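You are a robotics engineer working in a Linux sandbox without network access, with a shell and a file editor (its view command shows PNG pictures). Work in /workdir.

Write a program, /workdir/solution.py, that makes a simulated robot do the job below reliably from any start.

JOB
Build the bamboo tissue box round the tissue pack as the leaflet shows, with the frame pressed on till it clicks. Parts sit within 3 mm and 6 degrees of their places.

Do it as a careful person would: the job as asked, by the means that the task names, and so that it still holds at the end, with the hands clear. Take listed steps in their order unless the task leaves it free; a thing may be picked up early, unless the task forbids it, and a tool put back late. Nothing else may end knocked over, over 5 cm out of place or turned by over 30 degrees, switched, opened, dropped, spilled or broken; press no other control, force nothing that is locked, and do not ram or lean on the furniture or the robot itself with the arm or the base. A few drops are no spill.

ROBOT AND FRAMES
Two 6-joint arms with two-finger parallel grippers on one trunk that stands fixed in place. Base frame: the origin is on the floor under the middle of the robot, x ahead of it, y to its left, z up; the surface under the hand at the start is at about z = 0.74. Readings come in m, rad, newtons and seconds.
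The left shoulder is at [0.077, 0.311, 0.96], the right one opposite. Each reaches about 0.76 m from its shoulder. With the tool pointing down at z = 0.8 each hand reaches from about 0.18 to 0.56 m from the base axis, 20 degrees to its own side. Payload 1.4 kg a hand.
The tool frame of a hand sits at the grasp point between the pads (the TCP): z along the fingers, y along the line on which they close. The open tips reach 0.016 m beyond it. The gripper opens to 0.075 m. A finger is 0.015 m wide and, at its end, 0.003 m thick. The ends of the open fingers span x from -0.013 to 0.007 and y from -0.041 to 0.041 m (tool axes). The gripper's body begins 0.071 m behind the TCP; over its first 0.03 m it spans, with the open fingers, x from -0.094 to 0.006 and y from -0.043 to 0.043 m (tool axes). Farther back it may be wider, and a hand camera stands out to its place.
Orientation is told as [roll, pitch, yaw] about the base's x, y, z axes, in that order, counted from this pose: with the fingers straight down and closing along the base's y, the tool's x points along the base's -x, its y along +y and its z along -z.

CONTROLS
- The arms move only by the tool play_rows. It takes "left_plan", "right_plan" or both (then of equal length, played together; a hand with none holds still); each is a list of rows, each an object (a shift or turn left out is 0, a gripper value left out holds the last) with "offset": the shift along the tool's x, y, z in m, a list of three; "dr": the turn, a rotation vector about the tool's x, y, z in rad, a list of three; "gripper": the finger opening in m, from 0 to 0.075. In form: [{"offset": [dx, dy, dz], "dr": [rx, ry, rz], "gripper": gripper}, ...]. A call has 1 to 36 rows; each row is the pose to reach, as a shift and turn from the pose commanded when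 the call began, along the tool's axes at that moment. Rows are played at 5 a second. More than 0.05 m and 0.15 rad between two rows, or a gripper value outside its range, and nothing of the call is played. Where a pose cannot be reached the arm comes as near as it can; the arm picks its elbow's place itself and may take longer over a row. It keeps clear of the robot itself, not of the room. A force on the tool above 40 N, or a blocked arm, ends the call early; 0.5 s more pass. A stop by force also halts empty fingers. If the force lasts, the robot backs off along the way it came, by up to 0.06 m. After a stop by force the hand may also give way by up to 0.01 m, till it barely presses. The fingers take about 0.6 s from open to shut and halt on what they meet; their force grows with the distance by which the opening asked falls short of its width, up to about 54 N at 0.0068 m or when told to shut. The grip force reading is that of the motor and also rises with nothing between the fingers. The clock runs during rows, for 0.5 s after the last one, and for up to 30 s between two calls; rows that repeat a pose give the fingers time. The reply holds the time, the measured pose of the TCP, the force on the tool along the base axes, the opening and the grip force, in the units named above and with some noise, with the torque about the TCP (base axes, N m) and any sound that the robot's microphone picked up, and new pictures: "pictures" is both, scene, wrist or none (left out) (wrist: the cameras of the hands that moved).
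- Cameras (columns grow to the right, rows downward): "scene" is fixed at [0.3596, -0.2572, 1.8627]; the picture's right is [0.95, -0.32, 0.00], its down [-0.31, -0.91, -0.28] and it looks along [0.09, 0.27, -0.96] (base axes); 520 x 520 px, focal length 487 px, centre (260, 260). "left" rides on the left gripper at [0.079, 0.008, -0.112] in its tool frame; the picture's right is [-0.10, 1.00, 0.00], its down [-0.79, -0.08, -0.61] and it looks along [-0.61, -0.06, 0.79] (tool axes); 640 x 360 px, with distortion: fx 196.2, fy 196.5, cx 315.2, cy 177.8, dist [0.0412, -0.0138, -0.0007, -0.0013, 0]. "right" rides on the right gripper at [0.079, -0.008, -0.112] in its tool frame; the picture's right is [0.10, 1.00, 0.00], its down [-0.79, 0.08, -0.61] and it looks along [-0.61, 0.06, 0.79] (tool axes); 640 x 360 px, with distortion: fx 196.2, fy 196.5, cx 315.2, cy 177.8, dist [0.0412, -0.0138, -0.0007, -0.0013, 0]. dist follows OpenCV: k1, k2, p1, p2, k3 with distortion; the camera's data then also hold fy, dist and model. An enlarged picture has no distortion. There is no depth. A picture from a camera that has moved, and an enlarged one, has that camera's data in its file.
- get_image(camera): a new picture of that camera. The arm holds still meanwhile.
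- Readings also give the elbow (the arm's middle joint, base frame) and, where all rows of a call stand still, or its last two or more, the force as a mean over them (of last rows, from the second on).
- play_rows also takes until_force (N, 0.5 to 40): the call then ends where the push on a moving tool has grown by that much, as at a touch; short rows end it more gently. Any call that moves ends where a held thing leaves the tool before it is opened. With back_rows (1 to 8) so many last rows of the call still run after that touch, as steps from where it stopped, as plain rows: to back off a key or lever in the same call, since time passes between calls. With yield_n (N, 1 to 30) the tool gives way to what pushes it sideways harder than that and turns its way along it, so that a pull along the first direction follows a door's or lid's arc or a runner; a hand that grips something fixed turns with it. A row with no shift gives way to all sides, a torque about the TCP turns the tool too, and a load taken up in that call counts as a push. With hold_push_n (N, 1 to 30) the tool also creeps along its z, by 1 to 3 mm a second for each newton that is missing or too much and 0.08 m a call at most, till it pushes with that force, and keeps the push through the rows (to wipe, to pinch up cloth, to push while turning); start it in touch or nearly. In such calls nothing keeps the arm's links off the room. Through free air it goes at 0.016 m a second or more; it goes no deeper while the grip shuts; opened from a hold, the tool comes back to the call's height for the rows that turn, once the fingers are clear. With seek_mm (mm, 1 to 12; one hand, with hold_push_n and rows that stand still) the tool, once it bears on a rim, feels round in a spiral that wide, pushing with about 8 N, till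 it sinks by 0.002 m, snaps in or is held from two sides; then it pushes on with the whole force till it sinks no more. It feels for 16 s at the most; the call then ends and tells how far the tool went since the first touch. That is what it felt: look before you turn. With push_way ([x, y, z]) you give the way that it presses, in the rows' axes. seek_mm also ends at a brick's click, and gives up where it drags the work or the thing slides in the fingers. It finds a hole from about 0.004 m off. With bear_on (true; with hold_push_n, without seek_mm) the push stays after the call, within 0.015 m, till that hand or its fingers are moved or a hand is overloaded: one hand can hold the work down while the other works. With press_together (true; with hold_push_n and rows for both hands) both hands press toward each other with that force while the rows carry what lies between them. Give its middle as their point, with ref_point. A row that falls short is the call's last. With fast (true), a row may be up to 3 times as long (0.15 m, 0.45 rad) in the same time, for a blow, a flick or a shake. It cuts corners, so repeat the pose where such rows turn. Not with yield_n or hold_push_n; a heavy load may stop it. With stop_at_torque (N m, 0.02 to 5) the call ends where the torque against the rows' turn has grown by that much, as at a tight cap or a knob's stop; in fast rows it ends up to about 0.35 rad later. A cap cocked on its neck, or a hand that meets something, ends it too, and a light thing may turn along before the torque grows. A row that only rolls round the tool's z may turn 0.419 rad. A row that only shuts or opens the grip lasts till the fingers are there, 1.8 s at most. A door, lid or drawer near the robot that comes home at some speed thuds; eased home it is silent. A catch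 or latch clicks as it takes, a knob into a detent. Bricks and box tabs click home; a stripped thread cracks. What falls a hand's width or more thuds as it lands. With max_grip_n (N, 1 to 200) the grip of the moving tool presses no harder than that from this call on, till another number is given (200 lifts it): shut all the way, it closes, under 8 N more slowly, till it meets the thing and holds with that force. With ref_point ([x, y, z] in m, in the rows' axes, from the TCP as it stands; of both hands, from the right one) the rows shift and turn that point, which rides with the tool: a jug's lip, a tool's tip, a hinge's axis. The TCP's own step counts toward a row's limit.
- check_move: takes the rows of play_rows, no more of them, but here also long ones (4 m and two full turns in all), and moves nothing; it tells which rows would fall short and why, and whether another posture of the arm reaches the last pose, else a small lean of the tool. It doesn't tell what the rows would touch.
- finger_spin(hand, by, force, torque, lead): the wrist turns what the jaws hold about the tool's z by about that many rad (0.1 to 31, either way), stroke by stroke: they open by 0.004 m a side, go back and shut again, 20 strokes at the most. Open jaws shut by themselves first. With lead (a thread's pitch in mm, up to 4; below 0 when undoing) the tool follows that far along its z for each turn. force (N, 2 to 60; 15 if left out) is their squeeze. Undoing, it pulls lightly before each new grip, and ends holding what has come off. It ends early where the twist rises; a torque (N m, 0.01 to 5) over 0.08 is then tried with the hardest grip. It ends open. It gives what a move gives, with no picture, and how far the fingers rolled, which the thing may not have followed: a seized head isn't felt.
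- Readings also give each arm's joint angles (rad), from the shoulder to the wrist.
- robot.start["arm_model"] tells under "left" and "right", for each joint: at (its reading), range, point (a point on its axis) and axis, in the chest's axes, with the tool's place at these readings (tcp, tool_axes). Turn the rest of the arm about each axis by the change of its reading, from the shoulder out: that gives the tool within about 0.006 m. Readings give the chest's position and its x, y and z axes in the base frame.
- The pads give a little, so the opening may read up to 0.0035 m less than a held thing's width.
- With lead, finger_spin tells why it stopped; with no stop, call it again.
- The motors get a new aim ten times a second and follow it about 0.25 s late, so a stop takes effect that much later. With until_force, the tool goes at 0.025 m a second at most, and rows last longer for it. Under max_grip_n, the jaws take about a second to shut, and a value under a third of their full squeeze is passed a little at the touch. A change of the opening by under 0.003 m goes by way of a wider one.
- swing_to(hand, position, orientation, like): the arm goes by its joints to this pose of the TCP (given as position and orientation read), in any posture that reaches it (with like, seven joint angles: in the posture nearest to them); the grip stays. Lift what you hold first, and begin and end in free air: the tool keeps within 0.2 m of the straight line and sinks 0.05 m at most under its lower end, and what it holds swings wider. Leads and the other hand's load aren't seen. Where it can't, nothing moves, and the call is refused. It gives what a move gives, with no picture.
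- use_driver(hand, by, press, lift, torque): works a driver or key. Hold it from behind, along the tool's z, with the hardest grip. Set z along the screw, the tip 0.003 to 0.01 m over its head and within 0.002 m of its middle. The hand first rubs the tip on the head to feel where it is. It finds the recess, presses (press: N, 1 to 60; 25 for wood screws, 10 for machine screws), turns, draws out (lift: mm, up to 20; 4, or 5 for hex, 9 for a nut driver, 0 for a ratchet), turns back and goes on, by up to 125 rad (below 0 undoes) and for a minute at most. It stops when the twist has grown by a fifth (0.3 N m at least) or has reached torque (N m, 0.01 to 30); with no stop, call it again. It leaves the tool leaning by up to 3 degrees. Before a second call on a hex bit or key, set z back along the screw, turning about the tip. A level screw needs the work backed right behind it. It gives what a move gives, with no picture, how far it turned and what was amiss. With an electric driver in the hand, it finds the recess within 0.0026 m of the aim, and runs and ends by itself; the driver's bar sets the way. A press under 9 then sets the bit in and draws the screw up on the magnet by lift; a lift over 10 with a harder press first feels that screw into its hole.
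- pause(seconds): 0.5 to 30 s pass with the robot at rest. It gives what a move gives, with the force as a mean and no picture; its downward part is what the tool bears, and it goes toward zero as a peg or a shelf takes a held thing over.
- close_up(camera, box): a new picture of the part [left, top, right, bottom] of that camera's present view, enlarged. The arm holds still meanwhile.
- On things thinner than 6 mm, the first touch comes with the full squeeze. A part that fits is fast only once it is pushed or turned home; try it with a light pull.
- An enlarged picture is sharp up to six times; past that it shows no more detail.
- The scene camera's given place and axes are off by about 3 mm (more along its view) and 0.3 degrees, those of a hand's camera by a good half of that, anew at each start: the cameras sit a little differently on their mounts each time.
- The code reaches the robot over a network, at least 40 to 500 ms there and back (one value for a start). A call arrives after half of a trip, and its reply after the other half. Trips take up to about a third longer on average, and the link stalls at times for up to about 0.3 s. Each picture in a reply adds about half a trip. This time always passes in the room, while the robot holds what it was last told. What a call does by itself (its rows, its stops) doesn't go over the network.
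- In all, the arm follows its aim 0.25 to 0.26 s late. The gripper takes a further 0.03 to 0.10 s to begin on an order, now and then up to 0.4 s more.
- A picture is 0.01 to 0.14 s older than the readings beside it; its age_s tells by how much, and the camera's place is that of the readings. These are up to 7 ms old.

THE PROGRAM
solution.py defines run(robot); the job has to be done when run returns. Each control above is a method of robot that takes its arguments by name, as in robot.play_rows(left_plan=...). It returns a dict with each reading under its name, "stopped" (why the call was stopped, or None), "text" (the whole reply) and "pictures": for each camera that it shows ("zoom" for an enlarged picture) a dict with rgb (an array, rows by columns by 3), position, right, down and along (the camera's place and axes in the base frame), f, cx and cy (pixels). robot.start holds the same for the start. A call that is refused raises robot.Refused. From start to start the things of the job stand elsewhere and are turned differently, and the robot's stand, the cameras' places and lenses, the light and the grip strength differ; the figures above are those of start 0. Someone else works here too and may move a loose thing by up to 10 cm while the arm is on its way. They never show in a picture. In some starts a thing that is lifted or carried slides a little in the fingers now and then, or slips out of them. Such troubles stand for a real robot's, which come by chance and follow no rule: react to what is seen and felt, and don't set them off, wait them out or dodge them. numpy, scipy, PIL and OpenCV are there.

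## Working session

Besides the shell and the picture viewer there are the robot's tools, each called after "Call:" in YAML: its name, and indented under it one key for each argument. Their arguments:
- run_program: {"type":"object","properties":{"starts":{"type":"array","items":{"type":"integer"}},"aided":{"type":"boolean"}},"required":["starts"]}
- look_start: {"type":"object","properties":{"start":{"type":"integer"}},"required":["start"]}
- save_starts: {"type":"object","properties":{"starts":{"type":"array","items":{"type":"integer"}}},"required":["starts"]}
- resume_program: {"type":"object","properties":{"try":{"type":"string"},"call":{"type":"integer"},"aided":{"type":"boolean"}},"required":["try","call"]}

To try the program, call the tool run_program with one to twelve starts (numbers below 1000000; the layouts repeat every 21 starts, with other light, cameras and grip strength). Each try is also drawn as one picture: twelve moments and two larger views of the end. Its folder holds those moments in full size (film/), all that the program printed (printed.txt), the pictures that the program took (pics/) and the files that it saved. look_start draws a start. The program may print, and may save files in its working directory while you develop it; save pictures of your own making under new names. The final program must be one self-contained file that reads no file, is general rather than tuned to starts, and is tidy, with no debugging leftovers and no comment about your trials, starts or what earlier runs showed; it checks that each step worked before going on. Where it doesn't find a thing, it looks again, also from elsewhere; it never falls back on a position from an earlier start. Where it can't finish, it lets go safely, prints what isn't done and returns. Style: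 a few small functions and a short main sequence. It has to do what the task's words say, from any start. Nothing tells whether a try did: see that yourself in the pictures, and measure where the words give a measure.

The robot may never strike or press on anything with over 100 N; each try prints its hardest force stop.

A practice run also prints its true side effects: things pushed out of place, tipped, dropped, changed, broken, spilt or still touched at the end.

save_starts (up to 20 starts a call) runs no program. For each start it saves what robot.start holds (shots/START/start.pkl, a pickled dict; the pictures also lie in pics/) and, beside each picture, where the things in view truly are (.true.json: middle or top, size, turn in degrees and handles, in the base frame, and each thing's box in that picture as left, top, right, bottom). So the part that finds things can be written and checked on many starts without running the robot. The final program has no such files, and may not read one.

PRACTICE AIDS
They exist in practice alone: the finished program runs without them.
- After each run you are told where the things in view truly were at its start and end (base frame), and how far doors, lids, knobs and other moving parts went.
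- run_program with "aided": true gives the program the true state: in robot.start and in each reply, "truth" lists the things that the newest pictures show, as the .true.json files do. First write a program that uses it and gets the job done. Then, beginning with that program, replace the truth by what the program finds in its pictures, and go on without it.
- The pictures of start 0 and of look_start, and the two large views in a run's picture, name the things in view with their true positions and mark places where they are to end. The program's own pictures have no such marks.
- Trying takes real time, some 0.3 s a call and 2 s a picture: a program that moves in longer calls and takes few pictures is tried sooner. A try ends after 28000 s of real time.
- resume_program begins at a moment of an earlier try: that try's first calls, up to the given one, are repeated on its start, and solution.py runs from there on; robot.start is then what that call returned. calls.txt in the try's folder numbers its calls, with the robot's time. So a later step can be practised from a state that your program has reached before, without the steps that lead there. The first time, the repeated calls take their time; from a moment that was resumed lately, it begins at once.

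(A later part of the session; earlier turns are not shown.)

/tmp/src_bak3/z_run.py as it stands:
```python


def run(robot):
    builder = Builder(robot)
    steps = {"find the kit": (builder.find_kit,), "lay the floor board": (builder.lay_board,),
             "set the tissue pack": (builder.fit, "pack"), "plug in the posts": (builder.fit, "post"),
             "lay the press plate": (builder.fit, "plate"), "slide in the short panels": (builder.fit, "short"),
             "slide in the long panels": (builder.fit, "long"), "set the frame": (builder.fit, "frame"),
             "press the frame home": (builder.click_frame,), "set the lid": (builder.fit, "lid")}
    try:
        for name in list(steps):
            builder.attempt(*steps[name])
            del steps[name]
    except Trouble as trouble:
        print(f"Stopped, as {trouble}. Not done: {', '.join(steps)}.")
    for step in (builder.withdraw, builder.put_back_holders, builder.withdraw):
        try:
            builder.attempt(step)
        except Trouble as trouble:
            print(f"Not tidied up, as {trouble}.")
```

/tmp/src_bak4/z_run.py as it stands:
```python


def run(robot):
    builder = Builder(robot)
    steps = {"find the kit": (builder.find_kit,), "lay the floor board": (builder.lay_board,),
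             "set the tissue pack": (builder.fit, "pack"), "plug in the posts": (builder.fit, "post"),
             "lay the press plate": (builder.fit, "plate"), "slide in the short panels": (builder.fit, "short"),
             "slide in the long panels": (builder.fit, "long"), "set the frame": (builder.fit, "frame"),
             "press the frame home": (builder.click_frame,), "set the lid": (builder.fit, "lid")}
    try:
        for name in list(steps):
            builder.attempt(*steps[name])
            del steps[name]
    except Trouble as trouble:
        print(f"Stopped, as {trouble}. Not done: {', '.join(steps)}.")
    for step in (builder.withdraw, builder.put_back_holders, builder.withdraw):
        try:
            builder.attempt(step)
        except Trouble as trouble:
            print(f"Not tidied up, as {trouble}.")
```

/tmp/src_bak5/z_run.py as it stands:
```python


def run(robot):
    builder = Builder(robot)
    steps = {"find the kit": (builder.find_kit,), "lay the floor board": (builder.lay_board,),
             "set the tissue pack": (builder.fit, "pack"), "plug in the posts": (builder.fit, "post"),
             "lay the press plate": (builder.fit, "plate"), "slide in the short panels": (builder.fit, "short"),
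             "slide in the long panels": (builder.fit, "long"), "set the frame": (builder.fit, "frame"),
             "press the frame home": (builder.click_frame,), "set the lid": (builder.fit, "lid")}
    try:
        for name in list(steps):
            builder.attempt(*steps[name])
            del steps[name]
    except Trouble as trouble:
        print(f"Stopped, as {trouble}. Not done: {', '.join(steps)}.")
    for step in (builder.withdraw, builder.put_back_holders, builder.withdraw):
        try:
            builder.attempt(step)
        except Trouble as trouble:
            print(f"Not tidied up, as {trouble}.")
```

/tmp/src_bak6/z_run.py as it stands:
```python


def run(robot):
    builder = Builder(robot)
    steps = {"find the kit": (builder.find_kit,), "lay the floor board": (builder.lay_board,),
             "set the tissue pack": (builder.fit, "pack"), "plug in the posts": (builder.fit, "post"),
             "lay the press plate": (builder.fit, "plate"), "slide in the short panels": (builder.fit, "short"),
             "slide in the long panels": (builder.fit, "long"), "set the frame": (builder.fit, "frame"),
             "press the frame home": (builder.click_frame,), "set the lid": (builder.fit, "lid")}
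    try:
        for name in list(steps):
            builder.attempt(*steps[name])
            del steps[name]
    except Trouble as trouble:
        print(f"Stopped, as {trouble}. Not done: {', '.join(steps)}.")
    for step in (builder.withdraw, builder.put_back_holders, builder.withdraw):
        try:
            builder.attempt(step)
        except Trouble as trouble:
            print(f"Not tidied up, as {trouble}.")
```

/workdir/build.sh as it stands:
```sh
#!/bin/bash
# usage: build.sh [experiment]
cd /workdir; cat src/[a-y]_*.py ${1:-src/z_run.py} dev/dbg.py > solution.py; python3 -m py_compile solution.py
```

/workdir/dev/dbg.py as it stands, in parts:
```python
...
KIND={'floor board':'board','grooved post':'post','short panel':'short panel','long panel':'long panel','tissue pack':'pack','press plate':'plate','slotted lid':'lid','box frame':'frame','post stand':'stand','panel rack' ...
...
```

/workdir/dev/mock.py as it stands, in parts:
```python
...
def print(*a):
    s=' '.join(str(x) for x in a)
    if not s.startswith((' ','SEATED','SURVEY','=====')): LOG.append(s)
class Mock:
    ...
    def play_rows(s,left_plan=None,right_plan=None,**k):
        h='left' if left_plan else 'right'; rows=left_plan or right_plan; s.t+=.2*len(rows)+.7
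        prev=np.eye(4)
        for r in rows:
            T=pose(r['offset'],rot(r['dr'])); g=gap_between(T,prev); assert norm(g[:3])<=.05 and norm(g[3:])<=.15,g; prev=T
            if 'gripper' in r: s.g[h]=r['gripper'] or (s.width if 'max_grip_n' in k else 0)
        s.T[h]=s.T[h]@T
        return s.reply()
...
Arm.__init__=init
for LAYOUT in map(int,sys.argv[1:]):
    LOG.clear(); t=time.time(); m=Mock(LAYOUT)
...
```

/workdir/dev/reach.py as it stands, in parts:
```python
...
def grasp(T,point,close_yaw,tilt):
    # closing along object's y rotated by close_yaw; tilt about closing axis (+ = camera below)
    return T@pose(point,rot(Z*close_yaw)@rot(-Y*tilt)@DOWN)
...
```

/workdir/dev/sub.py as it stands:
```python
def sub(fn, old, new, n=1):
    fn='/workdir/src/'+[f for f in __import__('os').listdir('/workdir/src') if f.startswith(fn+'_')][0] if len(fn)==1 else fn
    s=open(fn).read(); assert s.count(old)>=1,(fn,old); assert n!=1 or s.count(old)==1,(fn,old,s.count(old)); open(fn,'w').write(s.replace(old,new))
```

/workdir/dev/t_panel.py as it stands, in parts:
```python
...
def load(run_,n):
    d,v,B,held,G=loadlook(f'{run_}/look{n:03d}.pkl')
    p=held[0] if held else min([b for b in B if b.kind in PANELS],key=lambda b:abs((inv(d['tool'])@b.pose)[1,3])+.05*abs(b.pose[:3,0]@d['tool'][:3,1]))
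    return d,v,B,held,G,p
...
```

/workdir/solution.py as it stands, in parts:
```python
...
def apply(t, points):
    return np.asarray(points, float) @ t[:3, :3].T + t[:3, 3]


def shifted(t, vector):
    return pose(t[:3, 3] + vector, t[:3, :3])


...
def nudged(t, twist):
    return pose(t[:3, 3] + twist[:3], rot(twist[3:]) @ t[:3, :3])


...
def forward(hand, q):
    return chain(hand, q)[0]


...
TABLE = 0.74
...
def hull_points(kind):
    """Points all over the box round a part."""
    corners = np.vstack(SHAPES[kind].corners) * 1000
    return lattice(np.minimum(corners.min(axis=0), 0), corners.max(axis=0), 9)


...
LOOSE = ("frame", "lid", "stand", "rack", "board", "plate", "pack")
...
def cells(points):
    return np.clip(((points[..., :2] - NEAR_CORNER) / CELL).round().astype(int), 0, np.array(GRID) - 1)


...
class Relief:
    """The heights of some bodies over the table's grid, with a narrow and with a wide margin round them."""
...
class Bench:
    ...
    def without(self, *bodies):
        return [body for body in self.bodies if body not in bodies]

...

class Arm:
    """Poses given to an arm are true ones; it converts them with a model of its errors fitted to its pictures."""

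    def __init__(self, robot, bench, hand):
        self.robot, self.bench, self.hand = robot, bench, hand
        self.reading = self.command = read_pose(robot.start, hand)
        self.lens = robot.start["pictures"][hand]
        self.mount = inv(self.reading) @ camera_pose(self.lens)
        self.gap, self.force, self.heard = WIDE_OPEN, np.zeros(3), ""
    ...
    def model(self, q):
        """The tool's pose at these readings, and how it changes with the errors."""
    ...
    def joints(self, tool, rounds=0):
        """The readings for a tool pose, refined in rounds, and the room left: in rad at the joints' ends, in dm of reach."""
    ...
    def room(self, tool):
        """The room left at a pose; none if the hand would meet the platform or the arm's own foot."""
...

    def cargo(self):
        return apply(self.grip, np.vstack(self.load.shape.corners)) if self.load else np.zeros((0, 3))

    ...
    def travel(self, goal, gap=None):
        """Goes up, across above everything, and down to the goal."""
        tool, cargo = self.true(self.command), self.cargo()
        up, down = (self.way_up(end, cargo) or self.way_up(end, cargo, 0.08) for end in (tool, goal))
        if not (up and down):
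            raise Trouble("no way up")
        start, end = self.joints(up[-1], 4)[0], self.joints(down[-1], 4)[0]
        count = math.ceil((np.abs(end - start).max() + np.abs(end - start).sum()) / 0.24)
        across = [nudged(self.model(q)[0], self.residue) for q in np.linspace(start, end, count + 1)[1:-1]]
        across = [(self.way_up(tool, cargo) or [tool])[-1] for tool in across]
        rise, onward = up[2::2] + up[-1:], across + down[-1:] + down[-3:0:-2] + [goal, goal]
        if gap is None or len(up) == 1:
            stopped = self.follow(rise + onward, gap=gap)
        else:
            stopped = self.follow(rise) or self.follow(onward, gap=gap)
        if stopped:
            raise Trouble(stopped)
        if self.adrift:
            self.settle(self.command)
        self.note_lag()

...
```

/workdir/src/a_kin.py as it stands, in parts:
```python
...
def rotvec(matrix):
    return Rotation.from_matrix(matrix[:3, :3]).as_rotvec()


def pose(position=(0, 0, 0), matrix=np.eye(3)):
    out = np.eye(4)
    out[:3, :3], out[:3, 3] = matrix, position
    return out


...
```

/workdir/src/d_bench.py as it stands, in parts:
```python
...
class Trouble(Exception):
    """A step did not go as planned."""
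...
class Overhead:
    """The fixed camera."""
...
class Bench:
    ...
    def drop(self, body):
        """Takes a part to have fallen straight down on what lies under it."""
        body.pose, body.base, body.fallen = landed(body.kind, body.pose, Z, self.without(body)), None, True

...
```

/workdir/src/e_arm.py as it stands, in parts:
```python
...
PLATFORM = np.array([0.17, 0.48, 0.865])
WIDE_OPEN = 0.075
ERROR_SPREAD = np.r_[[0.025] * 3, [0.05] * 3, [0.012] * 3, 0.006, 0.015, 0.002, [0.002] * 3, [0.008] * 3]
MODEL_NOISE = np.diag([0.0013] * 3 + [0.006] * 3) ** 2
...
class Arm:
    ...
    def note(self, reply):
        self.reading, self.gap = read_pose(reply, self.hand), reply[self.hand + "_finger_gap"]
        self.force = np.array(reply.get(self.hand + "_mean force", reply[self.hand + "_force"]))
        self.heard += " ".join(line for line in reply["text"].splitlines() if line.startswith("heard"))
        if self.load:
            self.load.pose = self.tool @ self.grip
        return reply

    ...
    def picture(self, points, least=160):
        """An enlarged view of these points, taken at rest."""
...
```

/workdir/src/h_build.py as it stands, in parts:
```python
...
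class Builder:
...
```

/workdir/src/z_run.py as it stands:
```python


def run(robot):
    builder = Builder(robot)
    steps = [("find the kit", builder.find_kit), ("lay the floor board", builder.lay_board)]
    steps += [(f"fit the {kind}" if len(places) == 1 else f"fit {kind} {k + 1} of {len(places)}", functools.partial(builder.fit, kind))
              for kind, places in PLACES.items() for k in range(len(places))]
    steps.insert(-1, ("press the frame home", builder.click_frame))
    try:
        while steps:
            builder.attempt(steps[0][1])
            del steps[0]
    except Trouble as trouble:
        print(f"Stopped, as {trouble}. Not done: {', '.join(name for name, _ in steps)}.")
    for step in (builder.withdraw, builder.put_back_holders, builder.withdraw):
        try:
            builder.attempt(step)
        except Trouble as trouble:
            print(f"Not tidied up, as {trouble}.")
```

```bash
cd /workdir && export OMP_NUM_THREADS=1 OPENBLAS_NUM_THREADS=1 && cp -r src dev/src_bak17 && cp solution.py dev/solution_048.py && cat dev/t_plan.py | head -20; grep -n "def hull_points" -A12 src/*.py; cat > /tmp/ed.py <<'EOF'
exec(open('dev/sub.py').read())
sub('e', '''    def cargo(self):''', '''    def route(self, start, end):
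        """The joint angles between two postures; a broad load is taken round the other things rather than over them."""
        if not (self.load and self.load.kind in LOOSE):
            return joint_steps(start, end)
        heights, outline = Relief(self.bench.without(self.load)).wide - TABLE, apply(self.grip, hull_points(self.load.kind))

        def cost(steps):
            return sum(1 + 50 * heights[tuple(cells(apply(forward(self.hand, q), outline)).T)].max() for q in steps)

        middle = forward(self.hand, (start + end) / 2 * (0, 1, 1, 1, 1, 1))
        stretches = [self.joints(tool)[0] for tool in (shifted(middle, X * d) for d in np.arange(-0.2, 0.21, 0.05)) if self.room(tool) > 0.1]
        bearings = np.arange(min(start[0], end[0]) - 0.3, max(start[0], end[0]) + 0.4, 0.15)
        detours = [joint_steps(start, np.r_[bearing, q[1:]], end) for q in stretches for bearing in bearings]
        best = min([joint_steps(start, end)] + detours, key=cost)
        print("ROUTE", self.load.kind, *[(len(s), round(float(cost(s) - 1.25 * len(s)) / 5, 1)) for s in (joint_steps(start, end), best)])  # DEBUG
        return best

    def cargo(self):''')
sub('e', '''        start, end = self.joints(up[-1], 4)[0], self.joints(down[-1], 4)[0]
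        count = math.ceil((np.abs(end - start).max() + np.abs(end - start).sum()) / 0.24)
        across = [nudged(self.model(q)[0], self.residue) for q in np.linspace(start, end, count + 1)[1:-1]]
''', '''        start, end = self.joints(up[-1], 4)[0], self.joints(down[-1], 4)[0]
        across = [nudged(self.model(q)[0], self.residue) for q in self.route(start, end)]
''')
sub('e', '''class Arm:''', '''def joint_steps(*stops):
    """Evenly spaced joint angles by way of these, without the first and the last."""
    legs = [(a, b, math.ceil((np.abs(b - a).max() + np.abs(b - a).sum()) / 0.24)) for a, b in zip(stops, stops[1:])]
    return [q for a, b, count in legs for q in np.linspace(a, b, count + 1)[1:]][:-1]


class Arm:''')
EOF
python3 /tmp/ed.py; (python3 dev/mock.py 0 1 2 3 4 5 6 7 8 > /tmp/m1.txt & python3 dev/mock.py 9 10 11 12 13 14 15 16 17 18 19 209 > /tmp/m2.txt; wait); cat /tmp/m1.txt /tmp/m2.txt | python3 -c "
import sys,re
T=[0,0,0,0]
for l in sys.stdin:
    rs=re.findall(r'ROUTE (\w+) \((\d+), ([-\d.]+)\) \((\d+), ([-\d.]+)\)',l)
    print(l[:28], ' '.join(f'{k}:{a}/{b}>{c}/{d}' for k,a,b,c,d in rs), 'STOP' if 'Stopped' in l or 'Trace' in l or 'TROUBLE' in l else '')
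    for r in rs:
        for i in range(4): T[i]+=float(r[i+1])
print(T)"
```

```text
exec(open('dev/lib.py').read())
class R: start=pickle.load(open('shots/0/start.pkl','rb'))
def setup(i):
    b=Bench(); T=truebodies(truth(i),180)
    for k in LOOSE:
        t=[x for x in T if x.kind==k]
        if not t and k=='rack':
            L=[x for x in T if x.kind in('short panel','long panel')]; c=np.mean([x.pose[:3,3] for x in L],0); t=[Body('rack',flat(c[0],c[1],TABLE,yaw_of(L[0].pose)))]
        g=as_packed(k,t[0].pose); b.bodies+=g
        for x in g[1:]:
            m=min((y for y in T if y.kind==x.kind),key=lambda y:np.linalg.norm(y.pose[:2,3]-x.pose[:2,3]))
            assert np.linalg.norm(m.pose[:2,3]-x.pose[:2,3])<.003
            x.pose=pose(x.pose[:3,3],m.pose[:3,:3])
    return b,[Arm(R,b,h) for h in SIDE]
def desc(m): 
    if m is None: return 'NONE'
    return f'{m.arm.hand[0].upper()}{m.cost:.2f}'
if __name__=='__main__':
  for i in map(int,sys.argv[1:]):
    t=time.time(); b,arms=setup(i); P=Planner(b,arms); s=f'{i:2d} '
src/b_shapes.py:204:def hull_points(kind):
src/b_shapes.py-205-    """Points all over the box round a part."""
src/b_shapes.py-206-    corners = np.vstack(SHAPES[kind].corners) * 1000
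src/b_shapes.py-207-    return lattice(np.minimum(corners.min(axis=0), 0), corners.max(axis=0), 9)
src/b_shapes.py-208-
src/b_shapes.py-209-
src/b_shapes.py-210-def make_blade():
src/b_shapes.py-211-    heights, backs, thicknesses = np.array(FINGER[::-1]).T
src/b_shapes.py-212-    levels = (TIP * 1000, 8, 2, -4, -10, -16, -23, -30, -36, -42, -47, -58)
src/b_shapes.py-213-    return np.vstack([lattice((np.interp(z, heights, backs), 0, z), (6.5, np.interp(z, heights, thicknesses), z), 8) for z in levels])
src/b_shapes.py-214-
src/b_shapes.py-215-
src/b_shapes.py-216-BLADE = make_blade()
## 0 robot 811s cpu 69s: ROU board:22/-0.0>22/-0.0 pack:27/1.7>28/0.4 pack:17/12.1>30/1.2 plate:25/10.1>26/6.6 frame:18/8.0>23/4.2 lid:22/3.2>25/0.8 lid:9/4.3>9/4.3 
## 1 robot 887s cpu 24s: boa board:33/11.8>35/1.6 board:19/15.4>32/1.3 pack:26/2.5>26/2.5 plate:30/-0.0>30/-0.0 plate:11/4.2>11/4.0 frame:24/9.3>24/5.7 lid:27/2.0>27/-0.0 lid:19/9.2>23/5.7 
## 2 robot 817s cpu 27s: ROU board:15/-0.0>15/-0.0 pack:23/1.4>23/1.4 pack:13/6.2>15/5.0 plate:36/12.2>36/3.8 frame:20/8.2>24/4.9 lid:26/3.1>26/2.5 lid:7/5.1>9/4.1 
## 3 robot 777s cpu 15s: ROU board:14/-0.0>14/-0.0 pack:16/1.7>16/1.7 plate:25/8.8>25/4.6 frame:17/6.0>19/4.4 lid:22/10.3>25/6.2 
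## 4 robot 839s cpu 12s: ROU board:22/-0.0>22/-0.0 pack:17/1.6>18/0.8 plate:14/1.8>15/0.2 plate:13/2.5>13/2.4 frame:18/8.1>18/4.6 lid:22/0.9>22/-0.0 lid:19/10.3>21/5.1 
## 5 robot 832s cpu 11s: ROU board:31/-0.0>31/-0.0 pack:23/-0.0>23/-0.0 pack:24/2.2>24/1.4 plate:34/9.3>35/6.4 frame:14/6.5>19/4.0 lid:19/-0.0>19/-0.0 lid:19/14.4>20/6.7 
## 6 robot 706s cpu 8s: ROUT board:31/2.2>33/-0.0 pack:11/-0.0>11/-0.0 pack:12/6.3>12/4.9 plate:27/12.6>31/5.4 frame:18/6.8>18/5.7 lid:29/13.4>29/7.2 
## 7 robot 914s cpu 101s: RO board:26/-0.0>26/-0.0 pack:20/3.6>22/2.1 plate:33/12.8>33/8.6 frame:25/14.0>28/9.6 lid:19/10.3>21/7.8 
## 8 robot 802s cpu 84s: CLE plate:14/-0.0>14/-0.0 board:32/12.9>34/4.0 board:22/14.3>28/0.9 pack:39/26.7>45/6.2 plate:15/6.1>15/3.8 frame:17/7.7>22/5.0 lid:26/12.1>31/6.3 
## 9 robot 823s cpu 19s: ROU board:19/-0.0>19/-0.0 pack:37/5.4>37/2.6 plate:25/7.3>29/3.4 frame:16/6.9>18/5.4 lid:19/8.2>23/4.1 
## 10 robot 763s cpu 11s: RO board:20/-0.0>20/-0.0 pack:35/15.1>38/10.3 plate:34/8.6>35/5.0 frame:17/8.1>19/4.4 lid:34/29.2>35/12.9 
## 11 robot 775s cpu 12s: RO board:11/-0.0>11/-0.0 pack:28/3.4>28/2.8 plate:19/6.1>24/3.2 frame:18/8.8>22/4.9 lid:25/15.4>29/6.2 
## 12 robot 765s cpu 8s: ROU board:20/-0.0>20/-0.0 pack:20/6.5>23/3.0 plate:19/6.9>23/3.7 frame:26/10.5>26/6.0 lid:15/2.0>18/1.1 lid:14/12.4>15/6.2 
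## 13 robot 788s cpu 44s: RO board:9/-0.0>9/-0.0 pack:18/3.1>22/1.3 plate:36/23.9>39/5.8 frame:17/7.1>23/4.4 lid:22/-0.0>22/-0.0 lid:23/10.9>24/6.0 
## 14 robot 808s cpu 11s: RO board:10/-0.0>10/-0.0 pack:13/1.6>15/1.0 plate:15/5.4>17/4.1 frame:14/6.5>16/5.1 lid:18/1.8>18/-0.0 lid:24/14.4>24/8.2 
## 15 robot 824s cpu 16s: CL plate:19/-0.0>19/-0.0 board:10/-0.0>10/-0.0 pack:26/-0.0>26/-0.0 pack:8/0.8>8/0.8 plate:30/20.2>33/5.0 frame:14/5.8>15/4.8 lid:19/2.7>21/0.9 lid:5/3.1>5/3.1 
## 16 robot 849s cpu 37s: RO board:21/7.4>22/5.8 pack:24/3.1>26/2.0 plate:22/-0.0>22/-0.0 plate:15/8.7>16/4.5 frame:19/8.5>23/4.4 lid:20/-0.0>20/-0.0 lid:18/14.4>20/6.9 
## 17 robot 744s cpu 8s: boa board:26/14.6>29/3.0 board:13/9.4>28/3.8 pack:16/1.4>16/1.2 plate:26/6.7>26/4.9 frame:12/4.6>12/4.6 lid:18/-0.0>18/-0.0 lid:10/6.2>10/6.2 
## 18 robot 772s cpu 8s: ROU board:7/0.4>8/-0.0 pack:24/2.6>24/2.6 plate:39/11.6>43/5.2 frame:17/8.8>21/4.9 lid:25/2.5>28/0.4 lid:14/12.4>15/6.2 
## 19 robot 776s cpu 9s: boa board:16/7.8>17/6.9 pack:30/3.4>32/2.6 plate:28/7.4>32/4.5 frame:11/5.3>13/4.0 lid:26/2.7>27/-0.0 lid:18/7.1>20/6.3 
## 209 robot 843s cpu 15s: R board:24/2.0>24/1.3 pack:37/23.8>40/2.3 pack:15/1.4>16/1.0 plate:23/7.4>26/4.6 frame:10/4.4>10/4.4 lid:22/0.2>22/-0.0 lid:25/12.0>30/6.1 
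[2760.0, 852.5, 2995.0, 432.30000000000007]
```

```bash
cd /workdir && export OMP_NUM_THREADS=1 OPENBLAS_NUM_THREADS=1 && cat > /tmp/ed.py <<'EOF'
exec(open('dev/sub.py').read())
sub('e', '''        def cost(steps):
            return sum(1 + 50 * heights[tuple(cells(apply(forward(self.hand, q), outline)).T)].max() for q in steps)
''', '''        def cost(steps):
            points = np.array([apply(forward(self.hand, q), outline) for q in [*steps, end]])
            outside = (points[..., :2] < AIRSPACE[0]) | (points[..., :2] > AIRSPACE[1])
            return (1 + 50 * heights[tuple(cells(points).T)].max(axis=0) + 20 * outside.any(axis=(1, 2))).sum()
''')
sub('e', '''WIDE_OPEN = 0.075
''', '''AIRSPACE = np.array([(0.17, -0.6), (0.82, 0.6)])
WIDE_OPEN = 0.075
''')
EOF
python3 /tmp/ed.py
cat > dev/mockr.py <<'EOF'
src=open('dev/mock.py').read()
hook='''
_route=Arm.route; IMS=[]
def route(self,start,end):
    t=time.time(); r=_route(self,start,end); t=time.time()-t
    if self.load and self.load.kind in LOOSE:
        h=Relief(self.bench.without(self.load)).narrow-TABLE
        im=cv2.cvtColor(np.uint8(np.clip(h*1800+(h>0)*60,0,255)),cv2.COLOR_GRAY2BGR)
        out=apply(self.grip,hull_points(self.load.kind))
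        for steps,c in ((joint_steps(start,end),(0,0,255)),(r,(0,255,0))):
            for q in [start,*steps,end]:
                p=apply(self.model(q)[0],out); cv2.circle(im,tuple(int(v) for v in cells(p.mean(0))[::-1]),3,c,-1)
                if c[1]: cv2.polylines(im,[cv2.convexHull(cells(p)[:,::-1].astype(np.int32))],True,(0,110,0))
        im=np.ascontiguousarray(im[::-1,::-1][:,60:-60]); cv2.putText(im,f'{LAYOUT} {self.load.kind} {self.hand} {t:.1f}s',(5,25),0,.8,(0,255,255),2)
        IMS.append(cv2.resize(im,None,fx=.5,fy=.5,interpolation=cv2.INTER_AREA))
    return r
Arm.route=route
'''
exec(src.replace('for LAYOUT in map',hook+'for LAYOUT in map'))
while len(IMS)%5: IMS.append(IMS[0]*0)
cv2.imwrite(os.environ['OUT'],np.vstack([np.hstack(IMS[i:i+5]) for i in range(0,len(IMS),5)]))
EOF
(OUT=/tmp/r1.png python3 dev/mockr.py 1 17 | cut -c1-60 & OUT=/tmp/r2.png python3 dev/mockr.py 10 15 209 | cut -c1-60; wait); python3 -c "
import cv2,numpy as np
cv2.imwrite('/tmp/a.png',np.vstack([cv2.imread('/tmp/r1.png'),cv2.imread('/tmp/r2.png')]))"
```

```text
## 1 robot 887s cpu 27s: board (L0.91, 0.8) (L0.86, 0.8) | R
## 17 robot 743s cpu 9s: board (L0.88, 0.8) (L1.2, 0.8) | RO
## 10 robot 762s cpu 11s: ROUTE board (20, 0.2) (20, 0.2) | 
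## 15 robot 824s cpu 18s: CLEAR plate [0.42 0.2 ] | ROUTE pl
## 209 robot 843s cpu 15s: ROUTE board (24, 2.2) (24, 1.5) |
```

View /tmp/a.png

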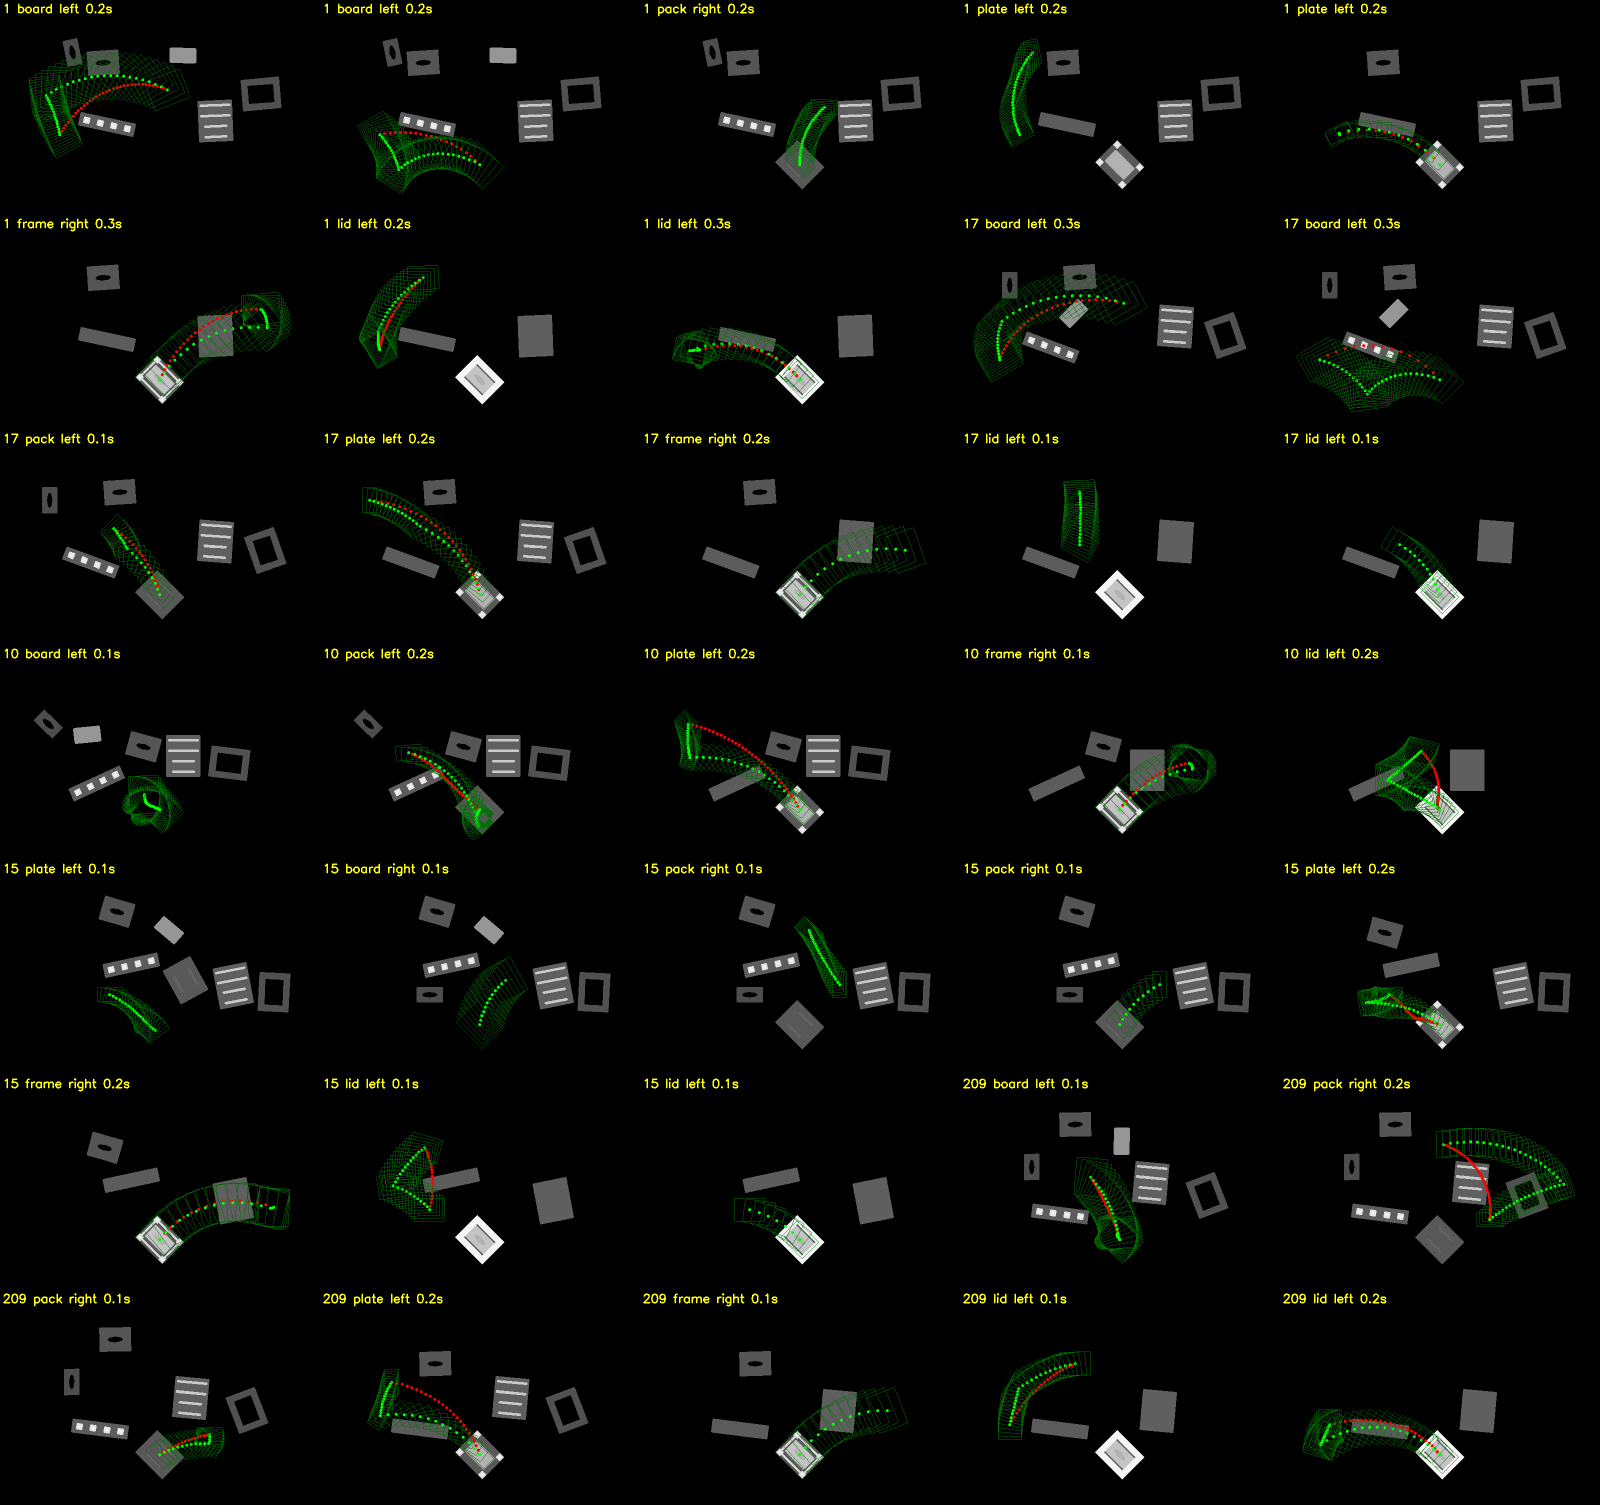

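```bash
cd /workdir && grep -l "DROP" dev/e*.py; cat dev/e18.py | head -60; cat dev/dbg.py | head -90; cat dev/sum.sh
```

```text
dev/e14.py
dev/e15.py
dev/e17.py
dev/e18.py


def run(robot):
    builder = Builder(robot)
    steps = [("find the kit", builder.find_kit), ("lay the floor board", builder.lay_board)]
    steps += [(kind, functools.partial(builder.fit, kind)) for kind in ("pack","post","post","post","post")]
    try:
        while steps:
            builder.attempt(steps[0][1])
            del steps[0]
    except Trouble as trouble:
        print(f"Stopped, as {trouble}. Not done: {', '.join(name for name, _ in steps)}.")
    for step in (builder.withdraw, builder.put_back_holders, builder.withdraw):
        try:
            builder.attempt(step)
        except Trouble as trouble:
            print(f"Not tidied up, as {trouble}.")

_play=Arm.play; RNG=[None]; DONE=set(); VIEWS=[]; NF=[0]
def play(self,readings,gap=None,**o):
    b=self.load
    if b and b.kind=='post' and len(readings)>12 and id(b) not in DONE and not self.grasp.lying and b.pose[2,3]<TABLE+.05:
        DONE.add(id(b))
        k=int(RNG[0].choice([0,0,1,2,3,4,5,6,8,10])); print('DROP',b.kind,k)
        steps=[inv(self.command)@r for r in readings[:k+1]]
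        rows=[{"offset":s[:3,3].tolist(),"dr":rotvec(s).tolist()} for s in steps]; rows[k]['gripper']=float(self.grasp.gap)
        self.note(self.robot.play_rows(**{self.hand+'_plan':rows})); self.command=readings[k]
        return _play(self,[self.command],0.045)
    return _play(self,readings,gap,**o)
Arm.play=play
_pic=Overhead.picture
def pic(self,points):
    v=_pic(self,points); VIEWS.append(v); return v
Overhead.picture=pic
_ff=Builder.find_fallen
def ff(self,body):
    del VIEWS[:]; before=[(b.kind,b.pose,b.base.kind if b.base else None,b.fallen,b is body) for b in self.bench.bodies]
    r=_ff(self,body); tr=None
    if body.kind=='post' and self.robot.truth:
        T=[t for t in self.truth0 if t['name']=='grooved post']
        T=[(min(norm(apply(b.pose,Z*.0365)-t['centre']) for b in self.bench.all('post') if b is not body),k) for k,t in enumerate(T)],T
        d,k=max(T[0]); tr=T[1][k]
        self.overhead.picture(np.array(tr['centre'])+.04*np.array([X,-X,Y,-Y]))
        NF[0]+=1
        print('FALL',NF[0],r,'true',np.array(tr['centre'])*1000,'tilt',tr['tilt'],'sep',round(d*1000),'err',(apply(body.pose,Z*.0365)-tr['centre'])*1000//1,'from drop',round(norm((apply([b[1] for b in before if b[4]][0],Z*.0365)-tr['centre'])[:2])*1000))
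        pk=lambda v:dict(rgb=v.rgb,f=v.f,centre=v.centre,camera=v.camera)
        pickle.dump(dict(bodies=before,truth=tr,first=pk(self.overhead.first),view=pk(self.overhead.view),zooms=[pk(v) for v in VIEWS]),open(f'fall{NF[0]:02d}.pkl','wb'))
    return r
Builder.find_fallen=ff
_ov=Overhead.overview
def ov(self):
    v=_ov(self); Builder.truth0=self.robot.truth; return v
Overhead.overview=ov
_run0=run
def run(robot):
    RNG[0]=np.random.default_rng(int(robot.start['pictures']['scene']['rgb'].astype(np.int64).sum()))
    _run0(robot)

import pickle, time, builtins, traceback
from PIL import Image
np.set_printoptions(precision=2,suppress=True,linewidth=200)
OUT=open('out.txt','w'); NLOOK=[0]; DUMP=True; T0=time.time()
def print(*a): builtins.print(*a,file=OUT,flush=True)
def drawfit(fit,s=1.5):
    im=cv2.resize(fit.view.rgb,None,fx=s,fy=s,interpolation=cv2.INTER_CUBIC)
    if len(fit.rest)==0: return im
    for p in fit.pixels(fit.amount*0): cv2.circle(im,tuple(((p+.5)*s-.5).round().astype(int)),0,(255,255,0),-1)
    for p,f in zip(fit.pixels(fit.amount),fit.found):
        cv2.circle(im,tuple((((p+.5)*s-.5)*16).round().astype(int)),14,(0,0,255) if f>.5 else (255,0,0),-1,cv2.LINE_AA,4)
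    return im
def mm(t): return np.r_[t[:3]*1000,np.degrees(t[3:])].round(1)
def record(arm,fit,focus):
    NLOOK[0]+=1; Image.fromarray(drawfit(fit)).save(f'look{NLOOK[0]:03d}.jpg',quality=88)
    if DUMP: pickle.dump(dict(rgb=fit.view.rgb,f=fit.view.f,centre=fit.view.centre,camera=fit.view.camera,bodies=[(b.kind,fit.pose_of(b),b is arm.load,b.base.kind if b.base else None) for b in fit.bodies],gap=arm.gap,tool=arm.tool,hand=arm.hand),open(f'look{NLOOK[0]:03d}.pkl','wb'))
    T=arm.tool; back=inv(fit.motions()[0])
    s=f'  look{NLOOK[0]:03d} {arm.hand[0]} tool {mm(gap_between(back@T,T))}'
    for b in focus: s+=f' | {b.kind} {fit.support(b):.2f}/{fit.outline.weights[fit.outline.owner==fit.bodies.index(b)].sum():.0f} {mm(gap_between((np.eye(4) if b is arm.load else back)@fit.pose_of(b),b.pose))}'
    if arm.load and getattr(arm.robot,'truth',None):
        c=[t for t in arm.robot.truth if KIND.get(t['name'])==arm.load.kind]
        if c:
            pts=np.vstack(arm.load.shape.corners); mid=(pts.min(0)*(arm.load.kind=='post')+pts.max(0))/2*Z
            t=min(c,key=lambda t:norm(np.array(t['centre'])-arm.load.pose[:3,3]-mid))
            s+=f" || inhand true {(apply(inv(back@T),np.array(t['centre']))*1000).round(1)} est {(apply(inv(T)@fit.pose_of(arm.load),mid)*1000).round(1)} tilt {t['tilt']}"
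    print(s)
KIND={'floor board':'board','grooved post':'post','short panel':'short panel','long panel':'long panel','tissue pack':'pack','press plate':'plate','slotted lid':'lid','box frame':'frame','post stand':'stand','panel rack':'rack'}
class Rec:
    def __init__(s, robot): s.r=robot; s.start=robot.start; s.Refused=robot.Refused; s.n=0; s.truth=None
    def __getattr__(s, name):
        def f(**k):
            s.n+=1; r=getattr(s.r,name)(**k)
            if 'truth' in r: s.truth=r['truth']
            if name=='get_image': Image.fromarray(r['pictures']['scene']['rgb']).save(f'scene{s.n}.png') if 'scene' in r['pictures'] else 0; pickle.dump(r['pictures'],open(f'scene{s.n}.pkl','wb'))
            if name=='get_image' and s.truth and s.n>30: print('TRUTH',' '.join(f"{KIND[t['name']]}{np.array(t['centre'])*1000//1}y{t['yaw']}t{t['tilt']}".replace('.','') for t in s.truth if t['name'] in KIND))
            if name=='pause' and 'heard' in r['text']: print(r['text'])
            if name in('play_rows','swing_to'):
                h=k.get('hand') or ('left' if 'left_plan' in k else 'right')
                ex=[l for l in r['text'].split('\n') if not l.startswith(('left_','right_','time','chest','left joints','right joints'))]
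                print(f"    #{s.n} t{r['time']} {name[:5]} {h[0]} n{len(k.get(h+'_plan',[]))}",{a:b for a,b in k.items() if a not in('left_plan','right_plan','hand','position','orientation')} or '',r[h+'_position'],'F',r[h+'_force'],'gap',r[h+'_finger_gap'],r[h+'_gripper_force'],ex or '')
            return r
        return f
_run=run
def run(robot):
    try: _run(Rec(robot))
    except BaseException: print(traceback.format_exc()); builtins.print(traceback.format_exc()[-600:])
    print('real',round(time.time()-T0),'cpu',round(time.process_time()))
for d in runs/$1_*; do echo "${d#runs/} snap=$(grep -c 'heard.*snap' $d/out.txt) press=$(grep -c ^PRESS $d/out.txt) tows=$(grep -c '^TOW' $d/out.txt)/$(grep -c '^   at.*rack' $d/out.txt) $(grep -h '^TROUBLE\|^Stopped\|no click\|Not tid\|Trace' $d/out.txt | cut -c9-60 | uniq -c | tr -s ' ' | tr '\n' ';')"; done
```

```bash
cd /workdir && { cat src/z_run.py; cat <<'EOF'

_play=Arm.play; RNG=[None]; DONE=set(); VIEWS=[]; NF=[0]
def play(self,readings,gap=None,**o):
    b=self.load
    if b and b.kind in LOOSE and len(readings)>14 and id(b) not in DONE and b.pose[2,3]<TABLE+.05 and RNG[0].random()<.8:
        DONE.add(id(b))
        k=int(RNG[0].integers(3,len(readings)-1)); print('DROP',b.kind,k,len(readings))
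        if k>=35: _play(self,readings[:20]); readings=readings[20:]; k-=20
        k=min(k,35)
        steps=[inv(self.command)@r for r in readings[:k+1]]
        rows=[{"offset":s[:3,3].tolist(),"dr":rotvec(s).tolist()} for s in steps]; rows[k]['gripper']=float(self.grasp.gap)
        self.note(self.robot.play_rows(**{self.hand+'_plan':rows})); self.command=readings[k]
        body,self.load=self.load,None; self.bench.drop(body)
        raise Trouble(f"the {body.kind} was dropped")
    return _play(self,readings,gap,**o)
Arm.play=play
_pic=Overhead.picture
def pic(self,points):
    v=_pic(self,points); VIEWS.append(v); return v
Overhead.picture=pic
_ff=Builder.find_fallen
def ff(self,body):
    del VIEWS[:]; before=[(b.kind,b.pose,b.base.kind if b.base else None,b.fallen,b is body) for b in self.bench.bodies]
    r=_ff(self,body)
    T=[t for t in self.truth0 or () if KIND.get(t['name'])==body.kind]
    if body.kind in LOOSE and T:
        tr=T[0]; self.overhead.picture(np.array(tr['centre'])+.11*np.array([X,-X,Y,-Y])); NF[0]+=1
        print('FALL',NF[0],body.kind,r,'true',np.array(tr['centre'])*1000,'tilt',tr['tilt'],'err',(apply(body.pose,hull_points(body.kind)).mean(0)-tr['centre'])*1000//1)
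        pk=lambda v:dict(rgb=v.rgb,f=v.f,centre=v.centre,camera=v.camera)
        pickle.dump(dict(bodies=before,truth=tr,first=pk(self.overhead.first),view=pk(self.overhead.view),zooms=[pk(v) for v in VIEWS]),open(f'fall{NF[0]:02d}.pkl','wb'))
    return r
Builder.find_fallen=ff
_ov=Overhead.overview
def ov(self):
    v=_ov(self); Builder.truth0=self.robot.truth; return v
Overhead.overview=ov
_run0=run
def run(robot):
    RNG[0]=np.random.default_rng(int(robot.start['pictures']['scene']['rgb'].astype(np.int64).sum()))
    _run0(robot)
EOF
} > dev/e22.py && ./build.sh dev/e22.py
```

```text
(no output)
```

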